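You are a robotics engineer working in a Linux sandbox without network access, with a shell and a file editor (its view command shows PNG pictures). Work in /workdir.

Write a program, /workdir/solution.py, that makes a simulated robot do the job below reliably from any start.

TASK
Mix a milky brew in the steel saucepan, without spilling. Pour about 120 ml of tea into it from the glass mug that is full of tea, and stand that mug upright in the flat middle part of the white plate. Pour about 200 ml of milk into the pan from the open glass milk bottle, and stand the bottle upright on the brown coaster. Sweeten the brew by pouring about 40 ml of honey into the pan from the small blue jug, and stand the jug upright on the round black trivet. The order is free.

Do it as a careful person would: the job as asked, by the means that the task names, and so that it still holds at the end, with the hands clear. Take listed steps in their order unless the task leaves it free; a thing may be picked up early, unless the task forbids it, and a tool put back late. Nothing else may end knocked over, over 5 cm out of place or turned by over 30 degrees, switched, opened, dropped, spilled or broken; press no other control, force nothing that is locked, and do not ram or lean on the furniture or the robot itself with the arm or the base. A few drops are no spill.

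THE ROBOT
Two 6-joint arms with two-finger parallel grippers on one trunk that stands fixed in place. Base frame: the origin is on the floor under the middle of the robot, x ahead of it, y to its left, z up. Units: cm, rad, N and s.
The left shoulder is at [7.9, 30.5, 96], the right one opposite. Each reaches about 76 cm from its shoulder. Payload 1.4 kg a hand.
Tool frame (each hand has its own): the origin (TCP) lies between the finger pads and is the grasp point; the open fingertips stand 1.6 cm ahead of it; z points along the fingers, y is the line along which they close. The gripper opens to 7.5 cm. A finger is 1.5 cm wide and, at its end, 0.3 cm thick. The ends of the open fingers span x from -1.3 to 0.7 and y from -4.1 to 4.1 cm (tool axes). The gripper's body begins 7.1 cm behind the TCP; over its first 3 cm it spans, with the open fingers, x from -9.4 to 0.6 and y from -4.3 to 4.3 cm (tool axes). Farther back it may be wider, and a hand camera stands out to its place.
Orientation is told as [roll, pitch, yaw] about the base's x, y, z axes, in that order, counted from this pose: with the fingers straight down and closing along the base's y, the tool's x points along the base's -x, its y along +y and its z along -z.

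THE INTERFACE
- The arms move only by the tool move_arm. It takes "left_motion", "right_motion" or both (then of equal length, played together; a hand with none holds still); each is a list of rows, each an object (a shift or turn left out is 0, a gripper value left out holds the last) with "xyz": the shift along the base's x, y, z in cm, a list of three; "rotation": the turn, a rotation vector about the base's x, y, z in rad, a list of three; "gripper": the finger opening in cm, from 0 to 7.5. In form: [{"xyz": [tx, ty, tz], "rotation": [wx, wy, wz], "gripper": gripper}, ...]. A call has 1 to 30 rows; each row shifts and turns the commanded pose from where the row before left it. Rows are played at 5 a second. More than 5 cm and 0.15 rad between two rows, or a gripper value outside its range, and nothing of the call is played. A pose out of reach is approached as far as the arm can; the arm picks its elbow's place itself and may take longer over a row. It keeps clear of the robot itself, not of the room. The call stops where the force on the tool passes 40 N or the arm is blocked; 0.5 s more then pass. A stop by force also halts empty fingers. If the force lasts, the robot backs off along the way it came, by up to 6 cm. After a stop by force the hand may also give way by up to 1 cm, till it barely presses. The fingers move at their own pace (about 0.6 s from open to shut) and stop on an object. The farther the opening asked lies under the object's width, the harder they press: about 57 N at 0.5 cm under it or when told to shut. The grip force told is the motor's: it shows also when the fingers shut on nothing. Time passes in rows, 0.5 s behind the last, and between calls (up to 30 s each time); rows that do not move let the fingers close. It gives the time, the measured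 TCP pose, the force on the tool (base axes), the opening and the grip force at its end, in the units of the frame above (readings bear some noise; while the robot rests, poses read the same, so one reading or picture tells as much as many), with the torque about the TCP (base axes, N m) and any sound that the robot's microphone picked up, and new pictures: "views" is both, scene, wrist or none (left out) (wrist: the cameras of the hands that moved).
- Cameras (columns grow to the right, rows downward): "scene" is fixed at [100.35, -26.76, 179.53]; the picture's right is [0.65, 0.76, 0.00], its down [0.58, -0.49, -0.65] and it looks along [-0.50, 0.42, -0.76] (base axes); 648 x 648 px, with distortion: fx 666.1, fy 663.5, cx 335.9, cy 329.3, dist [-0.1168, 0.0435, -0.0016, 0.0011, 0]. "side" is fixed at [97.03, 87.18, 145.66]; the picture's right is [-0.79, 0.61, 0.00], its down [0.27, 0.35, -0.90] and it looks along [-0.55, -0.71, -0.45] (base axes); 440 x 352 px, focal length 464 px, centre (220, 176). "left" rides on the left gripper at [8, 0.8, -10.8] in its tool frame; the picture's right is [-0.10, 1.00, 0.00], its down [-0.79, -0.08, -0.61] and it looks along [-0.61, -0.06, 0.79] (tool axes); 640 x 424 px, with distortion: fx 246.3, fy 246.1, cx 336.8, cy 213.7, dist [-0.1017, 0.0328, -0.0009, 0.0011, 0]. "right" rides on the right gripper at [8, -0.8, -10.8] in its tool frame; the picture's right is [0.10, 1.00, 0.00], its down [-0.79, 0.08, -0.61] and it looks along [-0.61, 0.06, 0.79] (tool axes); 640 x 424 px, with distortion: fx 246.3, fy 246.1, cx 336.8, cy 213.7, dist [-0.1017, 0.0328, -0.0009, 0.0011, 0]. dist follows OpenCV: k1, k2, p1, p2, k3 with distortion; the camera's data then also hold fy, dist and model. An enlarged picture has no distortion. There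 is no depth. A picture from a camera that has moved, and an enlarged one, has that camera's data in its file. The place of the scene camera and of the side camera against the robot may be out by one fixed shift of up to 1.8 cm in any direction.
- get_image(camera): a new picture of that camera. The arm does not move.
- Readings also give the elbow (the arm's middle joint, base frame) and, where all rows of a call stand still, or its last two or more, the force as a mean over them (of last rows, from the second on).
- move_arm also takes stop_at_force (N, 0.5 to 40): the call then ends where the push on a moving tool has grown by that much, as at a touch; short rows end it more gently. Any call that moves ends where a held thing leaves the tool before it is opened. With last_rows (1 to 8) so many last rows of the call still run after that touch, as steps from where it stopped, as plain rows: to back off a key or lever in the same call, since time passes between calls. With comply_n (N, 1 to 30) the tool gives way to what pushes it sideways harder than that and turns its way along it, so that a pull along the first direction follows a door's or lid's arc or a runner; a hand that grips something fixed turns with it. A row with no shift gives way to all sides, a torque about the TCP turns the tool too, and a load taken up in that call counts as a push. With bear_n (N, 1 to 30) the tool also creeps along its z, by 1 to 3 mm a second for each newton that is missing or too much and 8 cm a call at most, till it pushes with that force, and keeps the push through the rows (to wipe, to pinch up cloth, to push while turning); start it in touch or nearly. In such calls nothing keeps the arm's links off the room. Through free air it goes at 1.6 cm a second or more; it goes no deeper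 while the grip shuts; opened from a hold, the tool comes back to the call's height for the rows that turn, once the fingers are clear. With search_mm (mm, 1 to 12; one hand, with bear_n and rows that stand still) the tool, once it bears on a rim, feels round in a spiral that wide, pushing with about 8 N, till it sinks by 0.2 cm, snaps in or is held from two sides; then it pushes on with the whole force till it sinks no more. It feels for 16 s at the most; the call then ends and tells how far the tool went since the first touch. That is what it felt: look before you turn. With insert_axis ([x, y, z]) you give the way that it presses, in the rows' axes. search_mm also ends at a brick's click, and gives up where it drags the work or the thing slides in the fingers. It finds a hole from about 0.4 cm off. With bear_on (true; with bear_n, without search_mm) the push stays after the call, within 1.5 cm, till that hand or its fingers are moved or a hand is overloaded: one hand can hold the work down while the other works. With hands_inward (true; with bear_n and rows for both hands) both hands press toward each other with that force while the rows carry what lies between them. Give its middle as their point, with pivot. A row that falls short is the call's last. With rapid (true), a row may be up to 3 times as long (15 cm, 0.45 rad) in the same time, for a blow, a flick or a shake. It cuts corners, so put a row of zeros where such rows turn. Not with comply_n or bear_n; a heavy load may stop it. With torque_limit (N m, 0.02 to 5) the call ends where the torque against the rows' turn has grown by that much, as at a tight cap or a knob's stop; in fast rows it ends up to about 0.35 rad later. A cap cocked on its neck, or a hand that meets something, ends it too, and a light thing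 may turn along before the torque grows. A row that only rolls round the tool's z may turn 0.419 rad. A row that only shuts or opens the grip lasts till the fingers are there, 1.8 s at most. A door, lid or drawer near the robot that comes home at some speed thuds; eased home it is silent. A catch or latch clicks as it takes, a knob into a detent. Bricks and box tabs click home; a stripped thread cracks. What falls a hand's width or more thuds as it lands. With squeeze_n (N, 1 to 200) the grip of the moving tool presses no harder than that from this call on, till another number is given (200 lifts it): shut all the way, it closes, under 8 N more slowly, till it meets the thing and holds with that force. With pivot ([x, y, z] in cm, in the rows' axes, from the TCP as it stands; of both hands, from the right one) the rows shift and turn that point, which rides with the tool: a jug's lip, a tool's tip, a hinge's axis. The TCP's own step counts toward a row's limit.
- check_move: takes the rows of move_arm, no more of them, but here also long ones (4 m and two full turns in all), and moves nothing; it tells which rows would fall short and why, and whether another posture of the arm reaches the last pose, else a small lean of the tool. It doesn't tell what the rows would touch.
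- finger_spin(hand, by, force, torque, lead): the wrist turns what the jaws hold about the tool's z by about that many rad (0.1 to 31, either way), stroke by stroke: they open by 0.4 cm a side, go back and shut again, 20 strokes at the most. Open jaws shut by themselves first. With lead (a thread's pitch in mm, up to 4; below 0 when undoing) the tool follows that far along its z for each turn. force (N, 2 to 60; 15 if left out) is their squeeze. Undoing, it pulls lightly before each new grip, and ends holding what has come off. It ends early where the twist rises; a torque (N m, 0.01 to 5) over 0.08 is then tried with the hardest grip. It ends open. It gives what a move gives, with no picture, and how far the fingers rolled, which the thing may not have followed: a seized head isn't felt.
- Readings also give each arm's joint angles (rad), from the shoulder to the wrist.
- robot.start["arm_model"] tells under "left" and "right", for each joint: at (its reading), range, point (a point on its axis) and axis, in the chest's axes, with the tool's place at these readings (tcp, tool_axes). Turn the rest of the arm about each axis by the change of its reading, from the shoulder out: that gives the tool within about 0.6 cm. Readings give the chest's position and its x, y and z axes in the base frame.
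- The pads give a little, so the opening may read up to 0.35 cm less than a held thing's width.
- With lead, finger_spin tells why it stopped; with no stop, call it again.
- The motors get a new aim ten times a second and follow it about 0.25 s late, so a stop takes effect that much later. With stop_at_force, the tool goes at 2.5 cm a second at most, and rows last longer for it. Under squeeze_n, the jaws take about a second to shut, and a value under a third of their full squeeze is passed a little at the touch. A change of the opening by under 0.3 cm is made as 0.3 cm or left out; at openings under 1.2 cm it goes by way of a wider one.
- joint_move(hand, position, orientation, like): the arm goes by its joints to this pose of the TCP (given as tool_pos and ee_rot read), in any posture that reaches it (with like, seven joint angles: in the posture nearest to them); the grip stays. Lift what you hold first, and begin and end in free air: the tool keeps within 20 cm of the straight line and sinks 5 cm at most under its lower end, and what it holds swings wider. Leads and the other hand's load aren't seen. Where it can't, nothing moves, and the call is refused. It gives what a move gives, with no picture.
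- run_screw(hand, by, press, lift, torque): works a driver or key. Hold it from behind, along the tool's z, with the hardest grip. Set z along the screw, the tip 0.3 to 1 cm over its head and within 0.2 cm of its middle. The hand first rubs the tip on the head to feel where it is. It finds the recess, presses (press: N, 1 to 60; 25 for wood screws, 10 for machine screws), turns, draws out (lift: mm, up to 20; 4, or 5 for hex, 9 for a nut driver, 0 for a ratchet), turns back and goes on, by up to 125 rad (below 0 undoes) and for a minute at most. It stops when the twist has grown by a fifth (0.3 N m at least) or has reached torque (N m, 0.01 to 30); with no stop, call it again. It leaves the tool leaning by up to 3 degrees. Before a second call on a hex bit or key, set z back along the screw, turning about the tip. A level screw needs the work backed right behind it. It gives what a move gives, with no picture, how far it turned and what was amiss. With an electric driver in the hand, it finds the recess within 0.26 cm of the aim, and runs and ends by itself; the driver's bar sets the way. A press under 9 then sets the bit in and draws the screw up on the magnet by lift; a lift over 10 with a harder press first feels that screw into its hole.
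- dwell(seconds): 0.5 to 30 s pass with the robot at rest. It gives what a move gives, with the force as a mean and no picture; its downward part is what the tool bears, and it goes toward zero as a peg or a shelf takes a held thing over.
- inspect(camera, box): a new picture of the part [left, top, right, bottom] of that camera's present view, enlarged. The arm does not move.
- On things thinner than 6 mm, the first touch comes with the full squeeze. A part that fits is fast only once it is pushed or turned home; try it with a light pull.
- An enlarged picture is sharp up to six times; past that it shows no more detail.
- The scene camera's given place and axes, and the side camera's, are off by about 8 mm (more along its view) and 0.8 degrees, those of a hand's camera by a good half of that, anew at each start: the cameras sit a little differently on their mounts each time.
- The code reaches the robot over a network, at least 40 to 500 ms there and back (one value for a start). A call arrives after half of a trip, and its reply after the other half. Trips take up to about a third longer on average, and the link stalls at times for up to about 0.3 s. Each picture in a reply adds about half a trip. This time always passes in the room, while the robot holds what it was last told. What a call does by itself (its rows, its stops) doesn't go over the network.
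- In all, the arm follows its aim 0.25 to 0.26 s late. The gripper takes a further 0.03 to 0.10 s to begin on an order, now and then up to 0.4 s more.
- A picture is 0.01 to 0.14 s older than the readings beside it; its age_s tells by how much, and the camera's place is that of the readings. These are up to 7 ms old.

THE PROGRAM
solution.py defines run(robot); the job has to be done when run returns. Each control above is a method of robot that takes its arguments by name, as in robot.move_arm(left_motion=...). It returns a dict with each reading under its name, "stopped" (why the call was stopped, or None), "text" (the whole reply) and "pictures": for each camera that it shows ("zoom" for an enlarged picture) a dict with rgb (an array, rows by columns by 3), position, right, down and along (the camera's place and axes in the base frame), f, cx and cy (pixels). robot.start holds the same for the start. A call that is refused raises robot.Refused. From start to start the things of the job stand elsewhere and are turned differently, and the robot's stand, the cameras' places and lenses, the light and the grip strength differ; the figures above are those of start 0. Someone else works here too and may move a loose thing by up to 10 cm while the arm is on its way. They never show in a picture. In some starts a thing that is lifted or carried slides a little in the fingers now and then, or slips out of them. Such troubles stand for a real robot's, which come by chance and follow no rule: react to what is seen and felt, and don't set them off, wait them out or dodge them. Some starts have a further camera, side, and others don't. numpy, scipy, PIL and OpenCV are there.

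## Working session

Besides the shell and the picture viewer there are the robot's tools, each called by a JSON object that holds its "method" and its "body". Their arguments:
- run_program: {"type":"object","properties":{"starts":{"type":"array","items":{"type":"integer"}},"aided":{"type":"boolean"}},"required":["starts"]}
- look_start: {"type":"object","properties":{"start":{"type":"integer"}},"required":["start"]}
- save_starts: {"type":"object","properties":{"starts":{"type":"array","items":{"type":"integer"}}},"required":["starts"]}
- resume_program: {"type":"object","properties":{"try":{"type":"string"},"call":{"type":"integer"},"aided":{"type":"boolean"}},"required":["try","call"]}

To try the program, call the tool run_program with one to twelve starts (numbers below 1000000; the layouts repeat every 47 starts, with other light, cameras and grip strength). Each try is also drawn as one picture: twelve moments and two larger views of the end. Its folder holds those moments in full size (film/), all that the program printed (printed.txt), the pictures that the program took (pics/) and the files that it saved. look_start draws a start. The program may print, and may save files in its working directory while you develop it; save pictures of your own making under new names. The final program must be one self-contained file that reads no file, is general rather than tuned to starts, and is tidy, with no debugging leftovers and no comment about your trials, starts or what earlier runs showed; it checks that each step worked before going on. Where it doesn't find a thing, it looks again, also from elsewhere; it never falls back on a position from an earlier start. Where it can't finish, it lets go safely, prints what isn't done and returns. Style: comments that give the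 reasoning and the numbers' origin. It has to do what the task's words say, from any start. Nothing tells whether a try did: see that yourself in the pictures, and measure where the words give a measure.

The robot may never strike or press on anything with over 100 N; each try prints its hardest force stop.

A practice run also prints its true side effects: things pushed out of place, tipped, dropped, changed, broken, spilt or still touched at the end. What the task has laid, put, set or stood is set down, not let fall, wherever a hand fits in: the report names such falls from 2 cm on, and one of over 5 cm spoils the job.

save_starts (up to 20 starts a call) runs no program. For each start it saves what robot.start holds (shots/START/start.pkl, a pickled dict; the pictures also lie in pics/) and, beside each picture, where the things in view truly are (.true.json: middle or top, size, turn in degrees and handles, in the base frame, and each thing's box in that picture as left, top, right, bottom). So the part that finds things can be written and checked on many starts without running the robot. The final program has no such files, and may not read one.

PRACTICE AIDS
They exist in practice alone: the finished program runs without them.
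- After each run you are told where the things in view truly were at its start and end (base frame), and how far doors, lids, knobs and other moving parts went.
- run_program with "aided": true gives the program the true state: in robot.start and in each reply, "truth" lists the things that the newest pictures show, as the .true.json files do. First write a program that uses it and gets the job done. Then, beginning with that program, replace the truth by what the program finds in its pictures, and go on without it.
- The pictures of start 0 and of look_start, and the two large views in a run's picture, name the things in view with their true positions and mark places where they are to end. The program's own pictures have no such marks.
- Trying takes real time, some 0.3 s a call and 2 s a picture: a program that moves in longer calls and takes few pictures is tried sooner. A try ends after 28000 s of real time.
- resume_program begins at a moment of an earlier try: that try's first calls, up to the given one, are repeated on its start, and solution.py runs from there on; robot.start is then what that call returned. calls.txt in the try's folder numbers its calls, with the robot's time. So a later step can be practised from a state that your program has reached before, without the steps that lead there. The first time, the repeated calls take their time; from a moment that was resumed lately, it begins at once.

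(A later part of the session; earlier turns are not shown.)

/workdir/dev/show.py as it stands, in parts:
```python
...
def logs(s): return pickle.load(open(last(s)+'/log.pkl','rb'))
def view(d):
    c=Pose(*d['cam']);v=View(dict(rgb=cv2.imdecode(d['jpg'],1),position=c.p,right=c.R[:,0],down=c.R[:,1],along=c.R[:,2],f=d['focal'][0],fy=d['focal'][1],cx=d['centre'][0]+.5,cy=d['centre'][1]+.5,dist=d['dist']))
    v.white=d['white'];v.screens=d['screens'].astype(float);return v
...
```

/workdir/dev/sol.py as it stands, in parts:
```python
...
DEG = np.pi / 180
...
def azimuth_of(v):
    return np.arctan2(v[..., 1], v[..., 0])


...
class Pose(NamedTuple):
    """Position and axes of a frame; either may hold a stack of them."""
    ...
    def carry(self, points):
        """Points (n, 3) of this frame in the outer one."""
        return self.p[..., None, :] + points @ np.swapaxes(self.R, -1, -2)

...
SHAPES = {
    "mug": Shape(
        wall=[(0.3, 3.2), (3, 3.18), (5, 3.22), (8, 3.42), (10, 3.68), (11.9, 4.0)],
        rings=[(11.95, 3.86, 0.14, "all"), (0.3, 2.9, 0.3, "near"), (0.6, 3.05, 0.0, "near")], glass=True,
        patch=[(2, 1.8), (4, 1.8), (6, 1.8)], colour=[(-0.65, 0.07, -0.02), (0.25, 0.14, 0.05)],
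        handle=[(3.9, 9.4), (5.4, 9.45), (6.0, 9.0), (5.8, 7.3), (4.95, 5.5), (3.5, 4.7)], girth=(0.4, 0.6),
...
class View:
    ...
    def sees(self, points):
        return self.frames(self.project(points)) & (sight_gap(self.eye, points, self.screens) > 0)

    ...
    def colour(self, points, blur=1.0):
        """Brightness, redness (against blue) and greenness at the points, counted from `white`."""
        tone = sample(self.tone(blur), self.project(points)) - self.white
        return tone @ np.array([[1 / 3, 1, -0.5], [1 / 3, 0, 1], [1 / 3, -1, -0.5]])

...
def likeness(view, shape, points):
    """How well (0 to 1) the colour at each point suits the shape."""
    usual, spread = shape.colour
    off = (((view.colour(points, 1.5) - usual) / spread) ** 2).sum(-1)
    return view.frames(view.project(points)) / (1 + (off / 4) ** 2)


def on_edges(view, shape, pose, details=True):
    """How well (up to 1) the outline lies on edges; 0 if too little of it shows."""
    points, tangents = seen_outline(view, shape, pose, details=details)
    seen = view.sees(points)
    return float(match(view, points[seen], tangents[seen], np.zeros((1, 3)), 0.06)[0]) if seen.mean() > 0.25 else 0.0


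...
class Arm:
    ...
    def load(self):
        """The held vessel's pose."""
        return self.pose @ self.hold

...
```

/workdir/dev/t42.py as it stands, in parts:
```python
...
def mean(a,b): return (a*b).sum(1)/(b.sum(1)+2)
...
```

```bash
cd /workdir/dev; cat show.py; cat spy.py; cat p11.py; python3 - <<'EOF'
import pickle, numpy as np, json
np.set_printoptions(precision=2, suppress=True)
import sol
d = pickle.load(open('/workdir/runs/033_start102/log.pkl','rb'))
print(type(d), d.keys() if hasattr(d,'keys') else len(d))
EOF
```

```text
from sol import *
import pickle,sys,glob
np.set_printoptions(precision=2,suppress=True,linewidth=200)
def last(s): return sorted(glob.glob(f'/workdir/runs/*_start{s}'))[-1] if str(s).isdigit() else sorted(glob.glob(f'/workdir/runs/{s}*'),key=len)[0]
def logs(s): return pickle.load(open(last(s)+'/log.pkl','rb'))
def view(d):
    c=Pose(*d['cam']);v=View(dict(rgb=cv2.imdecode(d['jpg'],1),position=c.p,right=c.R[:,0],down=c.R[:,1],along=c.R[:,2],f=d['focal'][0],fy=d['focal'][1],cx=d['centre'][0]+.5,cy=d['centre'][1]+.5,dist=d['dist']))
    v.white=d['white'];v.screens=d['screens'].astype(float);return v
def dots(im,v,P,col,r=1.2):
    for u in v.project(P):
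        if np.abs(u).max()<3000: cv2.circle(im,(int(u[0]*16),int(u[1]*16)),int(r*16),col,-1,cv2.LINE_AA,4)
def drawn(v,items=(),marks=None):
    im=v.rgb[:,:,::-1].copy()
    for n,p in items:
        P,_=seen_outline(v,SHAPES[n],p);ok=v.sees(P);dots(im,v,P[ok],(0,255,0));dots(im,v,P[~ok],(0,0,255),.8)
    if marks is not None: dots(im,v,np.array(marks),(255,255,0),1)
    return im[::-1,::-1].copy() if v.camera.R[2,1]>0.05 else im
def sheet(items,cols=4,w=480,out='/workdir/viz/m.png'):
    from mont import montage
    montage([(t,im[:,:,::-1]) for t,im in items],out,cols,w)
def pic(d,over=True): return drawn(view(d),[(d['name'],Pose(*d['pose']))] if over and d['pose'] is not None else [],d.get('marks') if over else None)
if __name__=='__main__':
    items=[]
    for s in sys.argv[1].split(','):
        L,V=logs(s);sel=sys.argv[2] if len(sys.argv)>2 else ''
        if sel=='?': print([(i,d['tag'],d['name']) for i,d in enumerate(V)]);continue
        idx=eval(sel) if sel[:1] in '[r' and sel[:2]!='re' and sel[:2]!='ri' and sel else [i for i,d in enumerate(V) if __import__('re').search(sel,f"{d['tag']} {d['name']}")]
        items+=[(f"{s}/{i} {V[i]['tag']}",pic(V[i],len(sys.argv)<6)) for i in idx if i<len(V)]
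    if items: sheet(items[:40],*[int(a) for a in sys.argv[3:5]])


# ---- development wrapper
import pickle, sys, traceback, time
WAIT={}
np.set_printoptions(precision=2, suppress=True, linewidth=220)
exec('''NAMES={'glass mug':'mug','steel saucepan':'pan','glass milk bottle':'bottle','milk jug':'jug','white plate':'plate','coaster':'coaster','trivet':'trivet'}''')
def truth_map(truth):
    T={}
    for t in truth or []:
        n=NAMES.get(t['name'])
        if not n or n in T: continue
        c=np.array(t.get('centre',t.get('top')),float);y=np.radians(t['yaw'])
        c=c-heading(y)*{'mug':1.2,'pan':9.2,'jug':1.85}.get(n,0);c[2]=t['foot_top_z'][0] if 'foot_top_z' in t else 90
        T[n]=upright(c,y)
    return T
LOG=[];OUT=[sys.stdout];VIEWS=[]
TR=[0]
def say(*a,**k):
    print(*[str(x)[:90] for x in a],file=OUT[0],**k);print(*a)
    TR[0]+=a[0]=='Trouble:'
    if TR[0]>=7 and a[0]=='Trouble:': raise RuntimeError('dev stop')
def jpg(rgb): return cv2.imencode('.jpg',rgb,[cv2.IMWRITE_JPEG_QUALITY,96,cv2.IMWRITE_JPEG_SAMPLING_FACTOR,cv2.IMWRITE_JPEG_SAMPLING_FACTOR_444])[1]
def keep(tag,view,name=None,pose=None,**more):
    "log a view with a fitted pose"
    if not hasattr(view,'_jpg'): view._jpg=jpg(view.rgb)
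    VIEWS.append(dict(tag=tag,call=len(LOG),jpg=view._jpg,cam=tuple(view.camera),focal=view.focal,centre=view.centre,dist=view.dist,white=view.white,
        screens=view.screens.astype(np.float32),name=name,pose=None if pose is None else tuple(pose),**more))
    return len(VIEWS)-1
class Spy:
    def __init__(s,robot): s._r=robot;s.start=robot.start;s.Refused=robot.Refused;s.truth=truth_map(robot.start.get('truth'));s.raw=robot.start.get('truth')
    def __getattr__(s,k):
        f=getattr(s._r,k)
        def g(**kw):
            if len(LOG)>760: raise RuntimeError('dev cap')
            t0=time.time();r=f(**kw);WAIT[k]=WAIT.get(k,0)+time.time()-t0;s.last=r;LOG.append((k,kw,{a:b for a,b in r.items() if a!='pictures'}))
            if r.get('truth'): s.truth.update(truth_map(r['truth']));s.raw=r['truth']
            if k=='move_arm':
                h='left' if 'left_motion' in kw else 'right'
                print(f"   #{len(LOG)} t={r['time_s']} {h} n={len(kw[h+'_motion'])}",np.array(r[h+'_tool_pos']),'F',np.array(r[h+'_contact_force']),'w',r[h+'_grip_width'],r[h+'_grasp_force'],r['stopped'] or '',
                      *[f'{a}: {b}' for a,b in r.items() if not a.startswith(('left_','right_','chest')) and a not in('pictures','text','time_s','stopped','truth') and 'allow a turn' not in a])
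            return r
        return g
_run=globals().get('run')
def run(robot):
    OUT[0]=sys.stdout;sys.stdout=open('out.txt','w')
    try: (globals().get('main') or _run)(Spy(robot))
    except Exception: traceback.print_exc(file=sys.stdout);print(traceback.format_exc(limit=-2)[-400:],file=OUT[0])
    print('wait',{k:round(v) for k,v in WAIT.items()},'cpu',round(time.process_time()))
    pickle.dump((LOG,VIEWS),open('log.pkl','wb'));sys.stdout.close();sys.stdout=OUT[0]
def main(robot):
    C=Cook(robot)
    _s=C.survey
    def survey():
        _s()
        if robot.truth and not hasattr(C,'told'):
            C.told=1
            for n,p in C.things.items(): print('map',n,p.p-robot.truth[n].p,round(wrap(azimuth_of(p.R[:,0])-azimuth_of(robot.truth[n].R[:,0]))/DEG))
    C.survey=survey
    C.work()
    say('t',round(max(a.time for a in C.arms.values())),'calls',len(LOG))
<class 'tuple'> 2
```

```bash
cd /workdir/dev; export OMP_NUM_THREADS=1 OPENBLAS_NUM_THREADS=1; python3 - <<'EOF'
from show import *
L,V=logs('033_start102')
for i,d in enumerate(V[:22]):
    print(i,d['tag'],d['name'],None if d['pose'] is None else (np.array(d['pose'][0]), round(azimuth_of(d['pose'][1][:,0])/DEG)),d.get('sure'))
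for d in V:
    if d['tag']=='resect':
        print({n:(p[0],round(azimuth_of(p[1][:,0])/DEG)) for n,p in d['things'].items()});break
EOF
python3 show.py 033_start102 "range(0,16)" 4 400; grep -i -A12 "truly\|true" /workdir/runs/033_start102/*.txt | head -0; ls /workdir/runs/033_start102; cat /workdir/shots/8/pics/*scene.true.json | head -c 2500
```

```text
0 verify scene trivet (array([ 69.68, -29.13,  89.08]), 0) 1.1303379998391012
1 verify scene plate (array([ 48.54, -42.02,  89.  ]), 0) 1.1730802976912096
2 verify scene pan (array([57.47, -6.17, 89.95]), -93) 0.9675657327594325
3 verify scene jug (array([ 38.06, -12.12,  88.74]), 71) 0.9019505571488062
4 verify scene bottle (array([40.39, 13.31, 88.6 ]), 85) 1.3438723499837097
5 verify scene coaster (array([47.05, 25.58, 89.71]), 0) 0.9329613262677099
6 verify scene mug (array([ 80.15, -54.91,  89.61]), 0) 0.7171718693301219
7 verify scene mug (array([ 51.86, -24.22,  88.93]), -7) 0.6721109420038658
8 verify scene mug (array([70.73, 28.36, 90.11]), -5) 0.41883879168151816
9 verify scene mug (array([70.41, 31.3 , 89.39]), -3) 0.4070137991410072
10 resect None None None
11 resect None None None
12 resect None None None
13 verify scene mug (array([ 79.  , -54.36,  89.58]), -130) 0.7201858078327658
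14 aim jug (array([ 37.72, -11.5 ,  89.92]), 68) 0.8471391570552359
15 home jug (array([ 37.66, -11.73,  89.88]), 68) 0.8131120493811563
16 home jug (array([ 37.63, -11.86,  90.13]), 68) 0.8241377337800149
17 home jug (array([ 37.66, -11.72,  90.04]), 67) 0.9212793517906963
18 hold jug (array([ 37.61, -11.5 ,  90.  ]), 68) None
19 hold jug (array([ 37.78, -11.43,  94.3 ]), 68) None
20 hold jug (array([ 37.78, -11.43,  94.3 ]), 68) None
21 hold jug (array([ 62.72,  -1.91, 103.29]), 31) None
{'trivet': (array([ 69.97, -29.01,  90.  ]), 0), 'plate': (array([ 49.08, -41.75,  90.  ]), 0), 'pan': (array([57.49, -6.16, 90.  ]), -93), 'jug': (array([ 38.87, -12.14,  90.  ]), 71), 'bottle': (array([41.26, 12.93, 90.  ]), 85), 'coaster': (array([47.22, 25.44, 90.  ]), 0), 'mug': (array([ 80.2 , -54.78,  90.  ]), 0)}
calls.txt
film
film.png
log.pkl
out.txt
pics
printed.txt
solution.py
{"time_s": 0.0, "things": [{"name": "glass mug", "centre": [51.1, -24.1, 96.1], "size": [10.4, 8.0, 12.1], "yaw": -135.0, "tilt": 0, "foot_top_z": [90.0, 102.1], "box": [260, 356, 333, 445]}, {"name": "steel saucepan", "centre": [57.0, -14.0, 96.2], "size": [37.2, 18.8, 12.4], "yaw": -90.0, "tilt": 0, "foot_top_z": [90.0, 102.4], "handles": [[57.0, -25.0, 100.8]], "box": [277, 304, 472, 441]}, {"name": "white plate", "top": [49.0, -41.0, 90.8], "size": [10.0, 10.0], "yaw": -90.0}, {"name": "glass milk bottle", "centre": [40.3, 14.3, 99.4], "size": [7.2, 7.2, 18.8], "yaw": 174.0, "tilt": 0, "foot_top_z": [90.0, 108.8], "box": [383, 196, 424, 294]}, {"name": "coaster", "top": [46.1, 27.3, 90.6], "size": [8.0, 8.0], "yaw": -68.0}, {"name": "milk jug", "centre": [38.9, -9.5, 95.0], "size": [11.5, 7.5, 10.0], "yaw": 70.0, "tilt": 0, "foot_top_z": [90.0, 100.0], "handles": [[40.8, -4.5, 96.4]], "box": [278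, 290, 341, 354]}, {"name": "trivet", "top": [70.0, -28.0, 91.8], "size": [11.6, 11.6], "yaw": -90.0}, {"name": "coaster", "centre": [46.1, 27.3, 90.3], "size": [10.0, 10.0, 0.6], "yaw": -68.0, "tilt": 0, "foot_top_z": [90.0, 90.6], "box": [439, 250, 488, 282]}, {"name": "white plate", "centre": [49.0, -41.0, 91.0], "size": [20.0, 20.0, 1.9], "yaw": -90.0, "tilt": 0, "foot_top_z": [90.0, 91.9], "box": [130, 423, 274, 547]}, {"name": "cooktop plus key", "centre": [67.8, 37.6, 95.8], "handles": [[67.8, 37.6, 95.9]], "moves": "slides", "axis": [0.0, 0.0, -1.0], "now": -0.0, "shut_open": [0.0, 0.2], "box": [585, 265, 596, 273]}, {"name": "trivet", "centre": [70.0, -28.0, 90.9], "size": [17.0, 17.0, 1.8], "yaw": -90.0, "tilt": 0, "foot_top_z": [90.0, 91.8], "box": [312, 462, 438, 577]}, {"name": "top drawer unit drawer", "centre": [59.1, -5.0, 77.9], "handles": [[34.7, -5.0, 79.7]], "moves": "slides", "axis": [-1.0, 0.0, 0.0], "now": 0.0, "shut_open": [0.0, 47.5]}, {"name": "cooktop minus key", "centre": [67.8, 42.7, 95.8], "handles": [[67.8, 42.7, 95.9]], "moves": "slides", "axis": [0.0, 0.0, -1.0], "now": -0.0, "shut_open": [0.0, 0.2], "box": [596, 254, 608, 261]}, {"name": "pan cupboard drawer", "centre": [59.2, 57.5, 77.9], "handles": [[34.7, 57.5, 79.7]], "moves": "slides", "axis": [-1.0, 0.0, 0.0], "now": 0.0, "shut_open": [0.0, 47.5]}, {"name": "tea strainer", "centre": [66.5, -55.0, 92.4], "size": [18.4, 6.5, 4.7], "yaw": 82.0, "tilt": 0, "foot_top_z": [90.0, 94.7], "handles": [[65.9, -59.0, 91.4]], "box": [150, 583, 266, 675]}, {"name": "teaspoon", "centre"
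```

View /workdir/viz/m.png

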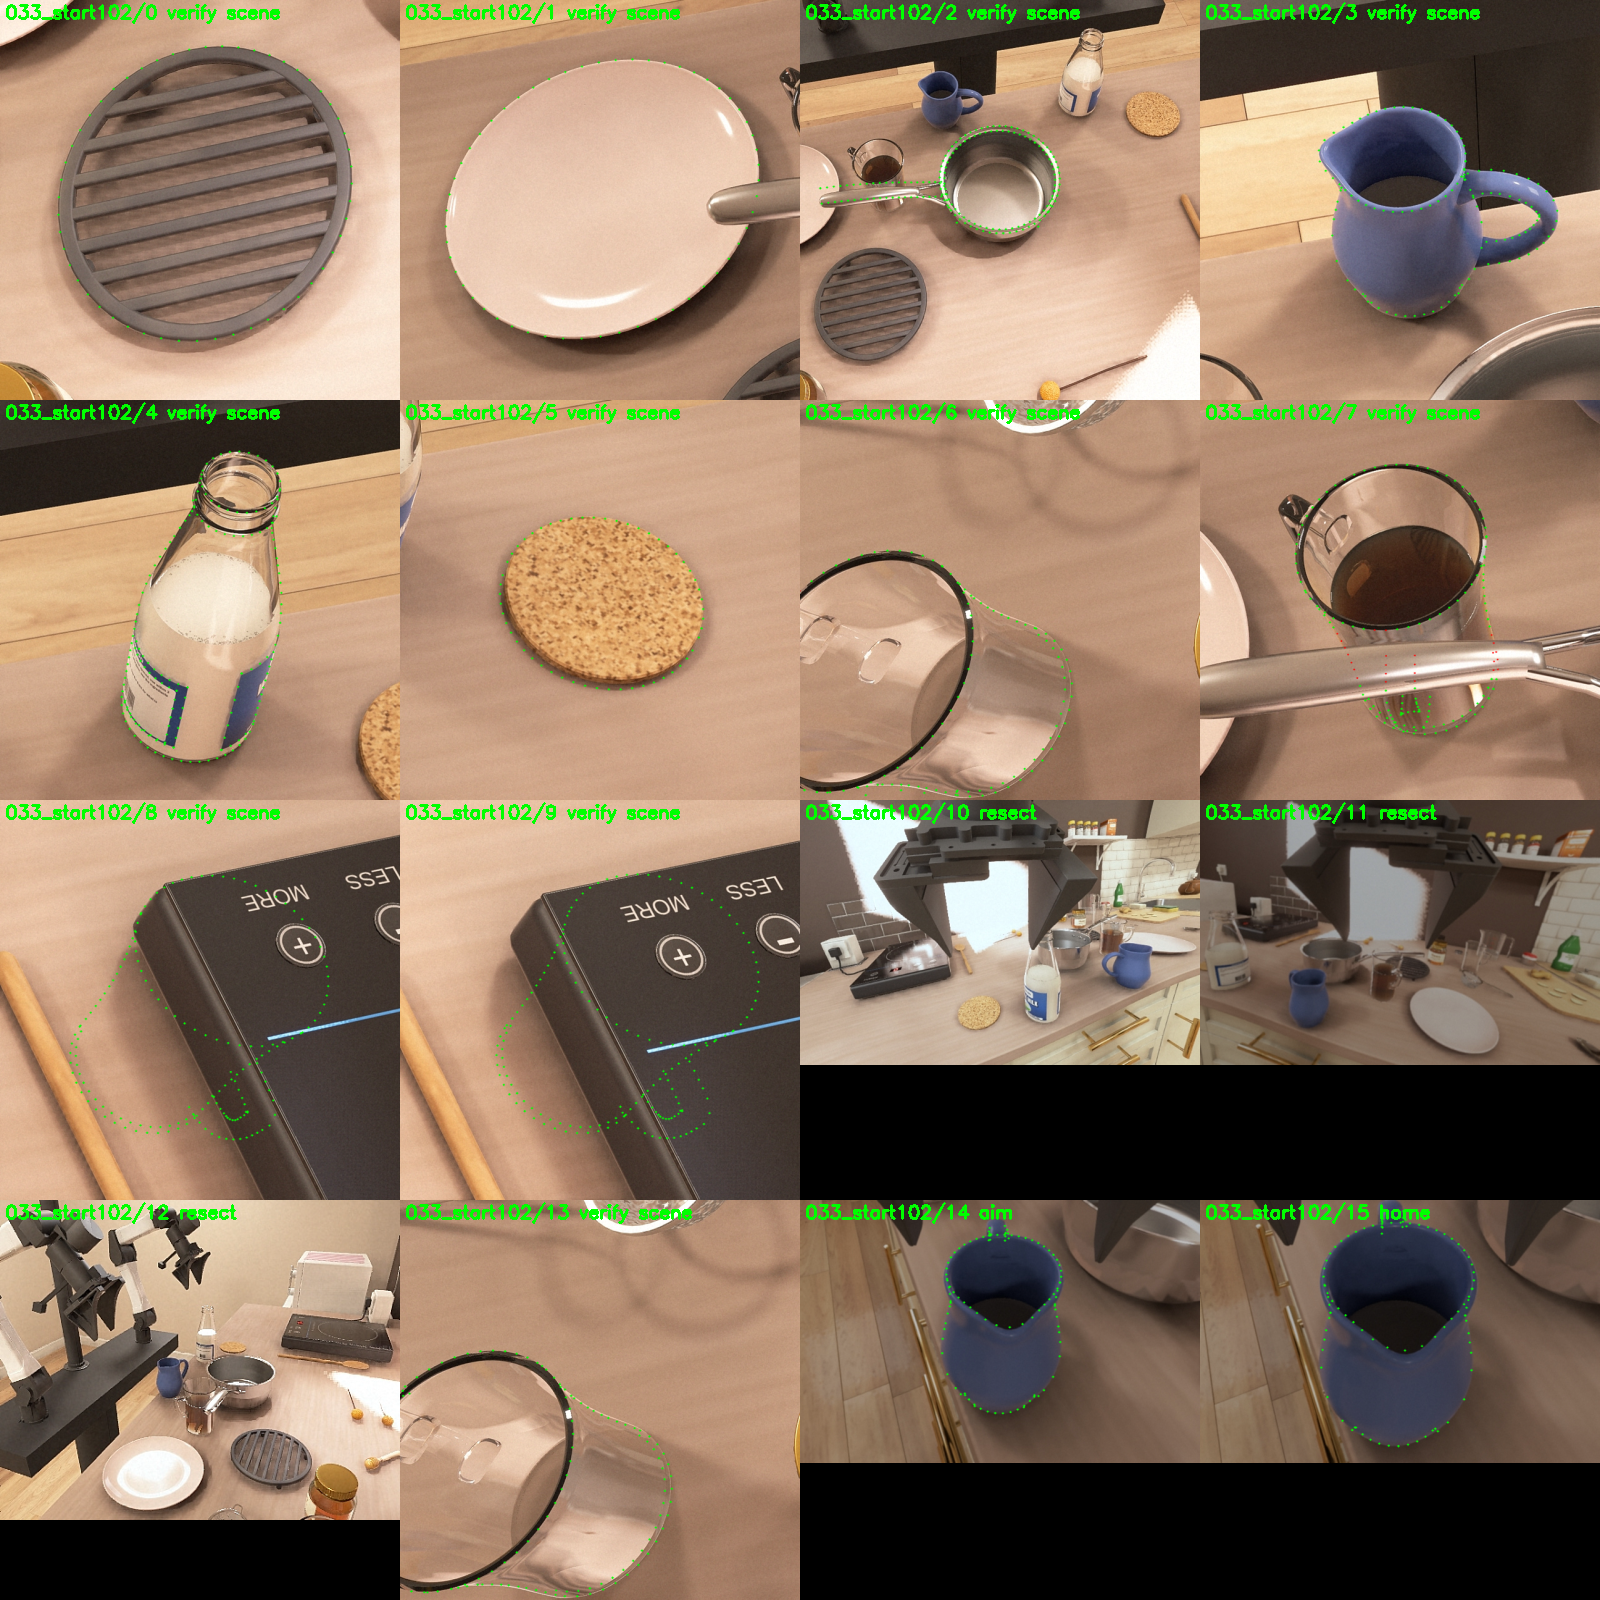

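```bash
cd /workdir/src; cat c_shapes.py
```

```text
# ---------------------------------------------------------------- the things' shapes

def circle(z, radius, count):
    return heading((np.arange(count) + 0.5) * 2 * np.pi / count) * radius + z * UP


def in_mm(length):
    return np.clip(10 * length + 0.5, 0, 399).astype(int)


class Shape:
    """A body of revolution about z, with its origin under its foot and its handle or front toward x.

    wall:   (z, radius) up the outside.
    rings:  edges that run round it, as (z, radius, roundness, part). The edge is the outline of a
            torus with that minor radius: its outer one, or its inner one if the value is negative.
            `part` tells whether "all" of it shows or only the "near" or "far" half.
    handle: (radius, z) along the handle's middle; `girth` is its half thickness and half width.
    spout:  how far the rim is drawn out opposite the handle, and over what angle.
    labels: (azimuth, half the angle it spans, bottom, top) of each paper label, and of the white field in one.
    inside: (z, radius) up the cavity.
    patch:  (z, radius) of circles that lie in its plainly coloured part.
    colour: that part's usual colour and how much it varies, as View.colour tells it.
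    """

    def __init__(self, wall, rings, patch, colour, glass=False, flat=False,
                 handle=None, girth=None, spout=None, labels=(), inside=None):
        self.wall, self.rings, self.glass, self.flat = spline(wall, 40), rings, glass, flat
        self.patch, self.colour = np.vstack([circle(z, r, 7) for z, r in patch]), np.array(colour)
        self.handle = None if handle is None else spline(handle, 20)
        self.girth, self.spout, self.labels = girth, spout, labels
        self.inside = None if inside is None else spline(inside, 60)
        self.height = max([self.wall[-1, 0]] + [z + abs(round_) for z, _, round_, _ in rings])
        self.width = self.wall[:, 1].max()
        self.centre = 0.36 * self.height * UP  # of gravity, about half full
        self.balls = self._surface_balls()
        self._to_body, self._to_handle = self._distance_tables()

    def radius(self, z):
        return np.interp(z, *self.wall.T)

    def _distance_tables(self):
        """Signed distance to the body, and distance to the handle's middle, over (radius, z) in mm."""
        r, z = np.mgrid[:400, :400] / 10
        solid, off_handle = (r <= self.radius(z)) & (z <= self.height), np.ones(r.shape, bool)
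        if self.handle is not None:
            off_handle[tuple((10 * spline(self.handle, 200)).round().astype(int).T)] = False
        return (distance_transform_edt(~solid) - distance_transform_edt(solid)) / 10, distance_transform_edt(off_handle) / 10

    def handle_gap(self, points):
        """Distance of points (in the shape's frame) from the handle."""
        if self.handle is None:
            return np.full(points.shape[:-1], np.inf)
        (thick, wide), (x, y, z) = self.girth, np.moveaxis(points, -1, 0)
        aside = np.maximum(np.abs(y) - (wide - thick), 0)
        return np.sqrt(self._to_handle[in_mm(x), in_mm(z)] ** 2 + np.minimum(x, 0) ** 2 + aside ** 2) - thick

    def body_gap(self, points):
        return self._to_body[in_mm(np.hypot(points[..., 0], points[..., 1])), in_mm(points[..., 2])]

    def _surface_balls(self):
        """Points of the surface, about 2 cm apart, in the form of hand_balls."""
        heights = np.linspace(0, self.height, int(self.height / 2) + 2)
        points = np.vstack([circle(z, self.radius(z), int(3 * self.radius(z))) for z in heights])
        balls = np.c_[points, np.zeros(len(points))]
        if self.handle is not None:
            balls = np.vstack([balls, [(r, 0, z, self.girth[1]) for r, z in self.handle[1::2]]])
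        return balls

    def outline(self, eye, body=True, details=True):
        """Points and tangents of the edges seen from `eye`, all in the shape's frame.
        The details are the edges that tell how it is turned."""
        parts = []
        if body:
            parts += ([] if self.flat else self._sides(eye)) + [self._ring(eye, *ring) for ring in self.rings]
        if details:
            parts += [self._label(eye, *label) for label in self.labels]
        if details and self.handle is not None:
            middle = np.insert(self.handle, 1, 0, axis=1)
            along = unit(np.gradient(middle, axis=0))
            across = unit(np.cross(along, middle - eye))
            half = np.hypot(self.girth[0] * np.hypot(across[:, 0], across[:, 2]), self.girth[1] * across[:, 1])
            parts += [(middle + side * half[:, None] * across, along) for side in (-1, 1)]
        points, tangents = (np.vstack(column) for column in zip(*parts))
        seen = np.ones(len(points), bool)
        if not self.flat:
            rays = points[:, None] + unit(eye - points)[:, None] * np.arange(0.5, 20, 0.5)[:, None]
            hidden = ((self.body_gap(rays) < -0.25) & (rays[..., 2] > 0)).any(1)
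            from_above = (points[:, 2] > self.height - 0.6) & (eye[2] > self.height)
            seen = ~hidden | from_above | (self.glass & (points[:, 2] > self.height - 2.5))
        self.last_groups = np.concatenate([np.full(len(a), i) for i, (a, b) in enumerate(parts)])[seen]  # DEV
        return points[seen], unit(tangents[seen])

    def _sides(self, eye):
        """The two lines along which sight grazes the wall."""
        # As many points as keep them about as far apart in the picture as those of the rings.
        length = np.ptp(self.wall[:, 0]) * np.hypot(*eye[:2]) / np.linalg.norm(eye - self.height / 2 * UP)
        z = np.linspace(*self.wall[[0, -1], 0], int(9 * length / self.width) + 2)
        r, slope = self.radius(z), (self.radius(z + 0.1) - self.radius(z - 0.1)) / 0.2
        cosine = (r + slope * (eye[2] - z)) / np.hypot(*eye[:2])
        z, r, slope, cosine = (column[np.abs(cosine) < 0.97] for column in (z, r, slope, cosine))
        parts = []
        for side in (-1, 1):
            out = heading(azimuth_of(eye) + side * np.arccos(cosine))
            points = out * r[:, None] + z[:, None] * UP
            plain = (z < self.height - 2.3) | (out[:, 0] > -0.6) | (self.spout is None)
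            parts.append((points[plain], np.cross(out - slope[:, None] * UP, points - eye)[plain]))
        return parts

    def _ring(self, eye, z, r, roundness, part):
        points = circle(z, r, int(56 * r / self.width))
        if self.spout and z > self.height / 2:
            points[:, :2] *= 1 + self.spout_bulge(azimuth_of(points))[:, None] / r
        along = np.roll(points, -1, 0) - np.roll(points, 1, 0)
        across = unit(np.cross(along, eye - points)) * np.sign(eye[2] - z)
        near = points[:, :2] @ eye[:2] > r * r
        shown = {"all": near | True, "near": near, "far": ~near}[part]
        return (points + roundness * across)[shown], along[shown]

    def _label(self, eye, middle, half, bottom, top):
        angles = middle + np.linspace(-half, half, 17)
        edge = np.vstack([grid(angles, [bottom, top], [0]), grid(angles[[0, -1]], np.linspace(bottom, top, 7), [1])])
        out = heading(edge[:, 0])
        points = out * self.radius(edge[:, 1:2]) + edge[:, 1:2] * UP
        near = (out * unit(eye - points)).sum(1) > 0.2
        return points[near], np.where(edge[:, 2:], UP, np.cross(UP, out))[near]

    def label_borders(self, inset):
        """Points just inside the borders of the two paper labels, and their fellows just outside."""
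        sides = [[], []]
        for (middle, half, bottom, top), outward in itertools.product(self.labels[:2], (0, 1)):
            # The blue line at the bottom of the back label is 0.15 cm high.
            out, low = (inset, inset) if outward else (-inset, -min(inset, 0.08))
            sides[outward] += [grid(middle + np.linspace(-1, 1, 13) * (half - 0.1), [bottom - low, top + out], [0]),
                               grid(middle + np.array([-1, 1]) * (half + out / self.width), np.linspace(bottom + 0.4, top - 0.4, 6), [0])]
        places = np.array([np.vstack(side) for side in sides])
        return heading(places[..., 0]) * self.width + places[..., 1:2] * UP

    def labelled(self, azimuths, heights, margin):
        """Whether those places of the wall lie under a label, or within `margin` cm of one."""
        covered = np.zeros(np.broadcast_shapes(np.shape(azimuths), np.shape(heights)), bool)
        for middle, half, _, top in self.labels:
            covered |= (np.abs(wrap(azimuths - middle)) < half + margin / self.width) & (heights < top + margin)
        return covered

    def volume(self, level):
        """What the cavity holds up to that level, ml."""
        z, r = self.inside.T
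        return np.interp(level, z, cumulative_trapezoid(np.pi * r ** 2, z, initial=0))

    def retained(self, tilts):
        """What stays in it at those tilts: in each slice, the part of the circle that lies below
        the highest point that the liquid has to pass on its way out."""
        (z, r), tilts = self.inside.T, np.asarray(tilts)[..., None]
        floor = z * np.cos(tilts) - r * np.sin(tilts)
        weir = np.maximum.accumulate(floor[..., ::-1], -1)[..., ::-1]
        edge = np.clip((z * np.cos(tilts) - weir) / (r * np.sin(tilts)), -1, 1)
        return np.trapezoid(r ** 2 * (np.arccos(edge) - edge * np.sqrt(1 - edge ** 2)), z)

    def lip(self, azimuth):
        """The point of the rim that way."""
        z, r = self.inside[-1]
        return heading(azimuth) * (r + self.spout_bulge(azimuth)) + z * UP

    def spout_bulge(self, azimuth):
        out, angle = self.spout or (0, 1)
        return out * np.exp(-(wrap(azimuth - np.pi) / angle) ** 2)


SHAPES = {
    "mug": Shape(
        wall=[(0.3, 3.2), (3, 3.18), (5, 3.22), (8, 3.42), (10, 3.68), (11.9, 4.0)],
        rings=[(11.95, 3.86, 0.14, "all"), (0.3, 2.9, 0.3, "near"), (0.6, 3.05, 0.0, "near")], glass=True,
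        patch=[(2, 1.8), (4, 1.8), (6, 1.8)], colour=[(-0.65, 0.07, -0.02), (0.25, 0.14, 0.05)],
        handle=[(3.9, 9.4), (5.4, 9.45), (6.0, 9.0), (5.8, 7.3), (4.95, 5.5), (3.5, 4.7)], girth=(0.4, 0.6),
        inside=[(0.6, 2.9), (3, 2.92), (5, 2.96), (8, 3.16), (10, 3.42), (12.1, 3.75)]),
    "bottle": Shape(
        wall=[(0.8, 3.6), (8, 3.6), (10.1, 3.38), (13.2, 2.62), (16.3, 1.88), (18.6, 1.85)],
        rings=[(18.6, 1.65, 0.2, "all"), (17.1, 1.9, 0.12, "near"), (0.7, 2.9, 0.7, "near")],
        labels=[(0.0, 75 * DEG, 1.22, 8.0), (np.pi, 63 * DEG, 1.53, 6.91), (np.pi, 55 * DEG, 1.68, 6.33)],
        glass=True, patch=[(9.0, 1.2), (9.7, 2.0)], colour=[(0.42, -0.15, 0.04), (0.2, 0.09, 0.04)],
        inside=[(0.6, 3.0), (1.2, 3.35), (8, 3.35), (10.1, 3.13), (13.2, 2.37), (16.3, 1.6), (18.8, 1.5)]),
    "jug": Shape(
        wall=[(0.4, 2.8), (1.5, 3.3), (3.4, 3.75), (5.5, 3.42), (7.75, 2.98), (9.7, 3.08)],
        rings=[(9.8, 2.92, 0.17, "all"), (0.4, 2.35, 0.4, "near")], spout=(0.85, 0.42),
        patch=[(1.5, 2.2), (3, 2.8), (5, 2.2)], colour=[(-0.55, -0.62, -0.08), (0.45, 0.17, 0.06)],
        handle=[(3.3, 8.25), (4.6, 8.7), (6.2, 8.1), (7.08, 6.4), (6.5, 4.5), (5.2, 3.1), (4, 2.6)], girth=(0.43, 0.62),
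        inside=[(0.5, 2.5), (1.5, 2.97), (3.4, 3.42), (5.5, 3.1), (7.75, 2.66), (10, 2.78)]),
    "pan": Shape(
        wall=[(1.0, 8.2), (2, 8.5), (4, 8.65), (8.2, 8.8)], rings=[(8.6, 9.33, 0.07, "all"), (8.3, 9.0, -0.3, "all")],
        patch=[(8, 4), (8, 7)], colour=[(-0.25, -0.16, 0.02), (0.5, 0.09, 0.04)],
        handle=[(9.3, 7.5), (13.3, 8.7), (16, 9.6), (20, 10.6), (27, 11.5)], girth=(0.85, 1.2)),
    "plate": Shape(
        wall=[(0, 6), (1.7, 10)], rings=[(1.75, 9.85, 0.15, "all")], flat=True,
        patch=[(1.2, 6), (1.5, 8.5)], colour=[(0.29, -0.08, -0.01), (0.14, 0.07, 0.04)]),
    "coaster": Shape(
        wall=[(0, 5), (0.6, 5)], rings=[(0.5, 4.9, 0.1, "far"), (0.1, 4.9, 0.1, "near")], flat=True,
        patch=[(0.6, 2.5), (0.6, 4)], colour=[(-0.06, 0.33, 0.07), (0.25, 0.09, 0.04)]),
    "trivet": Shape(
        wall=[(0, 8.5), (1.8, 8.5)], rings=[(1.4, 8.1, 0.4, "all")], flat=True,
        patch=[(1.7, 5), (1.7, 6.5), (1.7, 7.7)], colour=[(-0.42, -0.12, -0.01), (0.22, 0.08, 0.04)]),
}


class Grip(NamedTuple):
    """A way to grip a vessel across its axis."""
    height: float
    short: float    # how far the grasp point stays short of the axis
    pitches: tuple  # of the fingers below the level, degrees
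    handles: tuple  # angles from the fingers' direction round to the vessel's handle, degrees
    ways: tuple     # (back, up) from where the open hand may come, and to where it may leave
    pours: tuple = ()  # angles from the fingers' direction round to the lip; empty if it can't pour
    width: float = 6.5   # of what lies between the pads
    loose: float = 5.6   # an opening under this tells that the vessel has slid too far to go on
    amiss: tuple = ()    # (from, to, forward, up): fingers that shut to such an opening should be moved so
    drop: float = 0.0    # the way in ends with so many cm straight down
    tells: tuple = ((0, -9, 0),)  # (opening, short, height): the least `short` and `height` that an opening goes with

    def mended(self, hold, opening):
        """The vessel's pose in the tool frame, slid as far as the opening tells that it must have."""
        tool, (openings, shorts, heights) = hold.inverse(), np.transpose(self.tells)
        back = -unit(tool.R[:, 2] * [1, 1, 0])
        lack = np.interp(opening, openings, shorts) - tool.p @ back, np.interp(opening, openings, heights) - tool.p[2]
        return tool.shifted(np.maximum(lack, 0) @ [back, UP]).inverse()


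class Job(NamedTuple):
    liquid: str
    millilitres: float
    mat: str
    seat: float      # height at which the vessel stands on its mat
    leeway: float    # how far from the mat's middle it may be put
    empty: float     # the vessel's own weight, N
    density: float   # N per ml
    usual: float     # about how much it holds at first, ml
    dry: float       # up to this tilt nothing runs out of it, degrees
    steepest: float  # the largest tilt that the pour may need, degrees
    throw: float     # how far the stream may have arced beyond the lip when it passes the pan's rim
    grips: tuple

    def weight(self, volume=None):
        return self.empty + self.density * (self.usual if volume is None else volume)


# Mug and bottle pour to the side of the fingers: the wrist rolls, which costs no reach, and the
# weight bears on the pads instead of twisting between them.
SIDEWAYS = (90, -90, 72, -72, 58, -58)
JOBS = {
    # The jug's handle is in the way of such a grip. It is taken from above with its spout toward the
    # hand's camera, which then looks into it, and pours by raising the fingers. So steep a hand
    # doesn't reach far, so the jug is taken anew by a flat grip on its neck for the trivet.
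    "jug": Job("honey", 40, "trivet", 1.8, 4.5, 2.2, 0.0139, 112, 50, 97, 0.5, (
        Grip(8.9, 0.85, (80, 74), (0, 12, -12), ((1.0, 5.5), (7.0, 2.0)), (180,), 6.1, amiss=(6.17, 7.0, 0.0, 0.45)),
        Grip(8.5, 0.0, (70, 55), (0, 30, -30, 180, 150, -150), ((2.5, 6.0),)),
        Grip(8.4, 0.5, (10, 18, 26), (0, 25, -25, 180, 160, -160), ((9.0, 3.0), (7.0, 6.0), (3.0, 7.0))))),
    # The mug's rim is wider than the hand opens, so the hand passes under it, with the handle between
    # the fingers or away from them. It stops short of the axis, or the handle would meet the palm.
    "mug": Job("tea", 120, "plate", 0.8, 0.0, 2.2, 0.0098, 205, 39, 80, 2.5, (
        Grip(6.0, 0.5, (26, 30), (180, 170, -170, 160, -160, 0, 20, -20, 40, -40), ((8.5, 2.0), (7.5, 0.5)), SIDEWAYS,
             6.9, 6.75, (6.0, 6.9, 0.25, 0.3), tells=((6.45, 1.5, 0), (7.05, 0.5, 0), (7.5, -0.3, 0))),)),
    # The bottle would slide and swing in a grip on its tapering shoulder, so it is held by its body, at
    # its centre of gravity. That is within 0.3 cm of the hand's opening: the fingers come down over the taper.
    "bottle": Job("milk", 200, "coaster", 0.6, 0.0, 3.8, 0.0101, 337, 39, 94, 2.5, (
        Grip(7.0, 0.6, (24, 26), tuple(range(-170, 181, 10)), ((9.0, 3.0), (7.5, 1.0)), SIDEWAYS,
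             6.9, 6.5, drop=3.8, tells=((5.0, -9, 13.7), (6.45, -9, 10.7), (6.7, -9, 9.2), (6.8, -9, 0))),)),
}
```

```bash
cd /workdir/dev; export OMP_NUM_THREADS=1 OPENBLAS_NUM_THREADS=1; cat > t70.py <<'EOF'
from show import *
sh=SHAPES['mug']
for run in sorted(glob.glob('/workdir/runs/03[0-3]_start*')):
    try: L,V=pickle.load(open(run+'/log.pkl','rb'))
    except Exception: continue
    out=[]
    for i,d in enumerate(V):
        if d['tag']=='resect': break
        if d['name']=='mug':
            v=view(d);p=Pose(*d['pose']);patch=p.carry(sh.patch);pl=v.sees(patch)
            c=v.colour(patch[pl],1.5)
            out.append(f"{p.p[:2].round()} e{on_edges(v,sh,p,False):.2f} c{likeness(v,sh,patch[pl]).mean():.2f} {np.median(c,0)}")
    print(run[-12:],' | '.join(out))
EOF
python3 t70.py 2>&1 | cut -c1-230
```

```text
/030_start18 [57.  3.] e0.57 c0.88 [-0.72  0.09 -0.03]
/030_start28 [ 50. -30.] e0.52 c0.91 [-0.61  0.1  -0.01] | [ 50. -30.] e0.52 c0.92 [-0.6   0.1  -0.01] | [ 50. -30.] e0.52 c0.90 [-0.61  0.12 -0.01] | [64. 25.] e0.11 c0.76 [-0.77 -0.09  0.01]
/030_start30 [53. 12.] e0.58 c0.71 [-0.66  0.07 -0.02] | [53. 12.] e0.56 c0.71 [-0.66  0.06 -0.04] | [53. 13.] e0.38 c0.68 [-0.58  0.06 -0.03] | [53. 12.] e0.57 c0.73 [-0.66  0.07 -0.03]
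/030_start31 [52. 12.] e0.52 c0.88 [-0.57  0.08 -0.02] | [ 80. -18.] e0.44 c0.26 [ 0.03  0.02 -0.  ] | [52. 12.] e0.51 c0.87 [-0.56  0.07 -0.02] | [52. 12.] e0.51 c0.88 [-0.57  0.08 -0.01]
/030_start32 [54. -4.] e0.61 c0.67 [-0.54  0.17  0.01] | [54. -3.] e0.59 c0.66 [-0.59  0.11  0.01] | [67. 50.] e0.14 c0.75 [-0.73 -0.05 -0.01] | [53. -4.] e0.62 c0.72 [-0.56  0.13  0.  ]
/030_start33 [55. 12.] e0.57 c0.50 [-0.19 -0.02 -0.02] | [55. 12.] e0.56 c0.50 [-0.18 -0.03 -0.02] | [49. 20.] e0.19 c0.56 [-0.28  0.02  0.  ] | [55. 11.] e0.55 c0.48 [-0.19 -0.03 -0.02]
/030_start36 [52. -2.] e0.51 c0.94 [-0.76  0.1  -0.03] | [52. -2.] e0.51 c0.93 [-0.77  0.11 -0.03] | [53. -2.] e0.48 c0.93 [-0.78  0.09 -0.02] | [58. -3.] e0.15 c0.57 [-0.74  0.04 -0.  ]
/030_start38 [52. -4.] e0.57 c0.91 [-0.72  0.03 -0.02]
/030_start39 [ 47. -31.] e0.51 c0.87 [-0.46  0.06 -0.01] | [ 75. -61.] e0.58 c0.27 [-0.04  0.    0.01] | [ 47. -30.] e0.51 c0.87 [-0.45  0.06 -0.  ] | [59. 26.] e0.20 c0.75 [-0.76 -0.07  0.02]
/030_start40 [52.  6.] e0.56 c0.84 [-0.64  0.05 -0.01] | [ 80. -25.] e0.47 c0.43 [-0.1   0.02  0.01] | [52.  6.] e0.56 c0.84 [-0.65  0.06 -0.  ] | [67. 67.] e0.30 c0.44 [-1.2  -0.02  0.01]
/030_start41 [51.  1.] e0.59 c0.74 [-0.86  0.13 -0.03] | [51.  1.] e0.61 c0.74 [-0.87  0.12 -0.04]
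/030_start42 [ 51. -13.] e0.56 c0.88 [-0.59  0.18 -0.01]
/031_start43 [52. 13.] e0.61 c0.75 [-0.63  0.04 -0.02]
/031_start44 [58.  6.] e0.54 c0.83 [-0.67  0.22 -0.03] | [ 86. -25.] e0.60 c0.36 [-0.08  0.05  0.  ] | [58.  6.] e0.52 c0.81 [-0.67  0.21 -0.03] | [58.  6.] e0.54 c0.82 [-0.68  0.21 -0.03]
/031_start45 [50.  5.] e0.66 c0.76 [-0.56  0.04 -0.02]
/031_start46 [ 51. -23.] e0.69 c0.82 [-0.68  0.09 -0.04]
/031_start47 [54.  8.] e0.62 c0.84 [-0.67  0.13 -0.01]
/031_start48 [ 50. -16.] e0.50 c0.88 [-0.65  0.18 -0.01] | [ 50. -16.] e0.50 c0.88 [-0.65  0.21 -0.02] | [ 50. -17.] e0.47 c0.87 [-0.65  0.18 -0.02] | [63. 38.] e0.18 c0.79 [-0.69 -0.06  0.  ]
/031_start49 [53. -3.] e0.68 c0.80 [-0.59  0.15 -0.05]
/031_start50 [47.  6.] e0.62 c0.83 [-0.65  0.03 -0.03]
/031_start51 [54. 13.] e0.56 c0.76 [-0.56  0.04 -0.02] | [54. 14.] e0.56 c0.76 [-0.58  0.03 -0.02] | [54. 13.] e0.56 c0.75 [-0.6   0.01 -0.02] | [54. 14.] e0.55 c0.75 [-0.55  0.04 -0.01]
/031_start52 [53. -4.] e0.57 c0.79 [-0.86  0.17 -0.02] | [53. -4.] e0.56 c0.81 [-0.85  0.16 -0.01] | [53. -4.] e0.57 c0.79 [-0.87  0.17 -0.02] | [58. -3.] e0.16 c0.58 [-0.8   0.16  0.  ]
/031_start54 [51. -3.] e0.55 c0.84 [-0.48  0.08 -0.03] | [51. -3.] e0.54 c0.84 [-0.47  0.07 -0.03] | [ 79. -33.] e0.41 c0.18 [ 0.13  0.02 -0.  ] | [51. -3.] e0.55 c0.84 [-0.47  0.08 -0.02]
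/031_start55 [ 52. -23.] e0.59 c0.76 [-0.6  -0.05 -0.02] | [69. 43.] e0.20 c0.90 [-0.72 -0.05  0.  ] | [69. 43.] e0.20 c0.90 [-0.7  -0.05  0.01] | [ 52. -23.] e0.59 c0.76 [-0.6  -0.05 -0.02]
/032_start18 [57.  3.] e0.57 c0.86 [-0.65  0.09 -0.02]
/032_start30 [53. 12.] e0.58 c0.71 [-0.66  0.07 -0.02] | [53. 12.] e0.56 c0.73 [-0.62  0.09 -0.03] | [53. 13.] e0.38 c0.68 [-0.58  0.06 -0.03] | [53. 12.] e0.57 c0.74 [-0.58  0.08 -0.03]
/032_start31 [52. 12.] e0.52 c0.88 [-0.57  0.08 -0.02] | [ 80. -18.] e0.44 c0.26 [ 0.03  0.02 -0.  ] | [52. 12.] e0.51 c0.87 [-0.56  0.07 -0.02] | [65. 70.] e0.13 c0.62 [-0.65 -0.1  -0.05]
/032_start33 [55. 12.] e0.58 c0.47 [-0.1  -0.06 -0.03] | [55. 12.] e0.56 c0.50 [-0.17 -0.03 -0.03] | [49. 20.] e0.19 c0.56 [-0.27  0.02  0.01] | [55. 12.] e0.57 c0.48 [-0.16 -0.05 -0.03]
/032_start36 [52. -2.] e0.51 c0.94 [-0.77  0.12 -0.02] | [52. -2.] e0.51 c0.92 [-0.77  0.1  -0.03] | [53. -2.] e0.48 c0.92 [-0.77  0.11 -0.02] | [ 81. -33.] e0.59 c0.39 [-0.07  0.03  0.01]
/032_start39 [ 47. -31.] e0.51 c0.87 [-0.46  0.06 -0.  ] | [ 75. -61.] e0.58 c0.27 [-0.04  0.    0.01] | [ 47. -30.] e0.51 c0.87 [-0.44  0.06 -0.  ] | [59. 26.] e0.19 c0.73 [-0.76 -0.07  0.03]
/032_start43 [52. 13.] e0.61 c0.75 [-0.63  0.04 -0.02]
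/032_start44 [58.  6.] e0.54 c0.83 [-0.67  0.22 -0.03] | [ 86. -25.] e0.60 c0.36 [-0.08  0.05  0.  ] | [58.  6.] e0.52 c0.81 [-0.67  0.21 -0.03] | [58.  6.] e0.54 c0.82 [-0.68  0.22 -0.03]
/032_start45 [50.  5.] e0.68 c0.77 [-0.6   0.05 -0.02]
/032_start46 [ 51. -23.] e0.69 c0.82 [-0.68  0.09 -0.04]
/032_start51 [54. 13.] e0.56 c0.76 [-0.56  0.04 -0.02] | [54. 14.] e0.55 c0.76 [-0.58  0.03 -0.02] | [54. 13.] e0.56 c0.75 [-0.6   0.01 -0.02] | [54. 14.] e0.55 c0.75 [-0.55  0.04 -0.01]
/032_start52 [53. -4.] e0.57 c0.79 [-0.86  0.17 -0.02] | [53. -4.] e0.57 c0.80 [-0.84  0.17 -0.01] | [53. -4.] e0.57 c0.79 [-0.87  0.18 -0.02] | [58. -3.] e0.16 c0.60 [-0.84  0.09  0.01]
033_start100 [51.  7.] e0.57 c0.89 [-0.61  0.06 -0.02]
033_start101 [51.  0.] e0.65 c0.81 [-0.63  0.07 -0.01]
033_start102 [ 80. -55.] e0.58 c0.35 [-0.09 -0.05 -0.  ] | [ 52. -24.] e0.54 c0.33 [-1.23  0.09 -0.03] | [71. 28.] e0.13 c0.73 [-0.42  0.05 -0.01] | [70. 31.] e0.10 c0.77 [-0.78 -0.07 -0.01]
033_start103 [52. 11.] e0.55 c0.73 [-0.6   0.07 -0.01] | [ 80. -20.] e0.52 c0.57 [-0.25  0.02  0.  ] | [54. 17.] e0.16 c0.68 [-0.54  0.06  0.01] | [67. 69.] e0.16 c0.69 [-0.96 -0.03 -0.01]
033_start104 [51. -3.] e0.55 c0.85 [-0.82  0.11 -0.04] | [51. -3.] e0.54 c0.84 [-0.81  0.11 -0.04] | [51. -3.] e0.53 c0.87 [-0.79  0.11 -0.04] | [51. -3.] e0.55 c0.85 [-0.82  0.11 -0.03]
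033_start105 [59. 12.] e0.63 c0.87 [-0.75  0.1  -0.01]
033_start106 [56.  6.] e0.56 c0.90 [-0.59  0.14 -0.03]
033_start129 [59. 14.] e0.58 c0.90 [-0.63  0.11 -0.04]
/033_start94 [51.  7.] e0.65 c0.62 [-0.54  0.   -0.01]
/033_start95 [ 51. -14.] e0.56 c0.66 [-0.63  0.   -0.01] | [66. 56.] e0.18 c0.74 [-0.8  -0.07  0.01] | [68. 50.] e0.23 c0.70 [-0.78 -0.09  0.01] | [62. -2.] e0.15 c0.91 [-0.61  0.06 -0.01]
/033_start96 [53. -4.] e0.70 c0.73 [-0.71  0.05 -0.03]
/033_start97 [45.  7.] e0.63 c0.62 [-0.6   0.09 -0.02] | [36. 19.] e0.08 c0.67 [-0.29  0.02  0.  ] | [36. 20.] e0.08 c0.65 [-0.3   0.02  0.  ] | [57. 20.] e0.14 c0.90 [-0.57  0.03 -0.  ]
```

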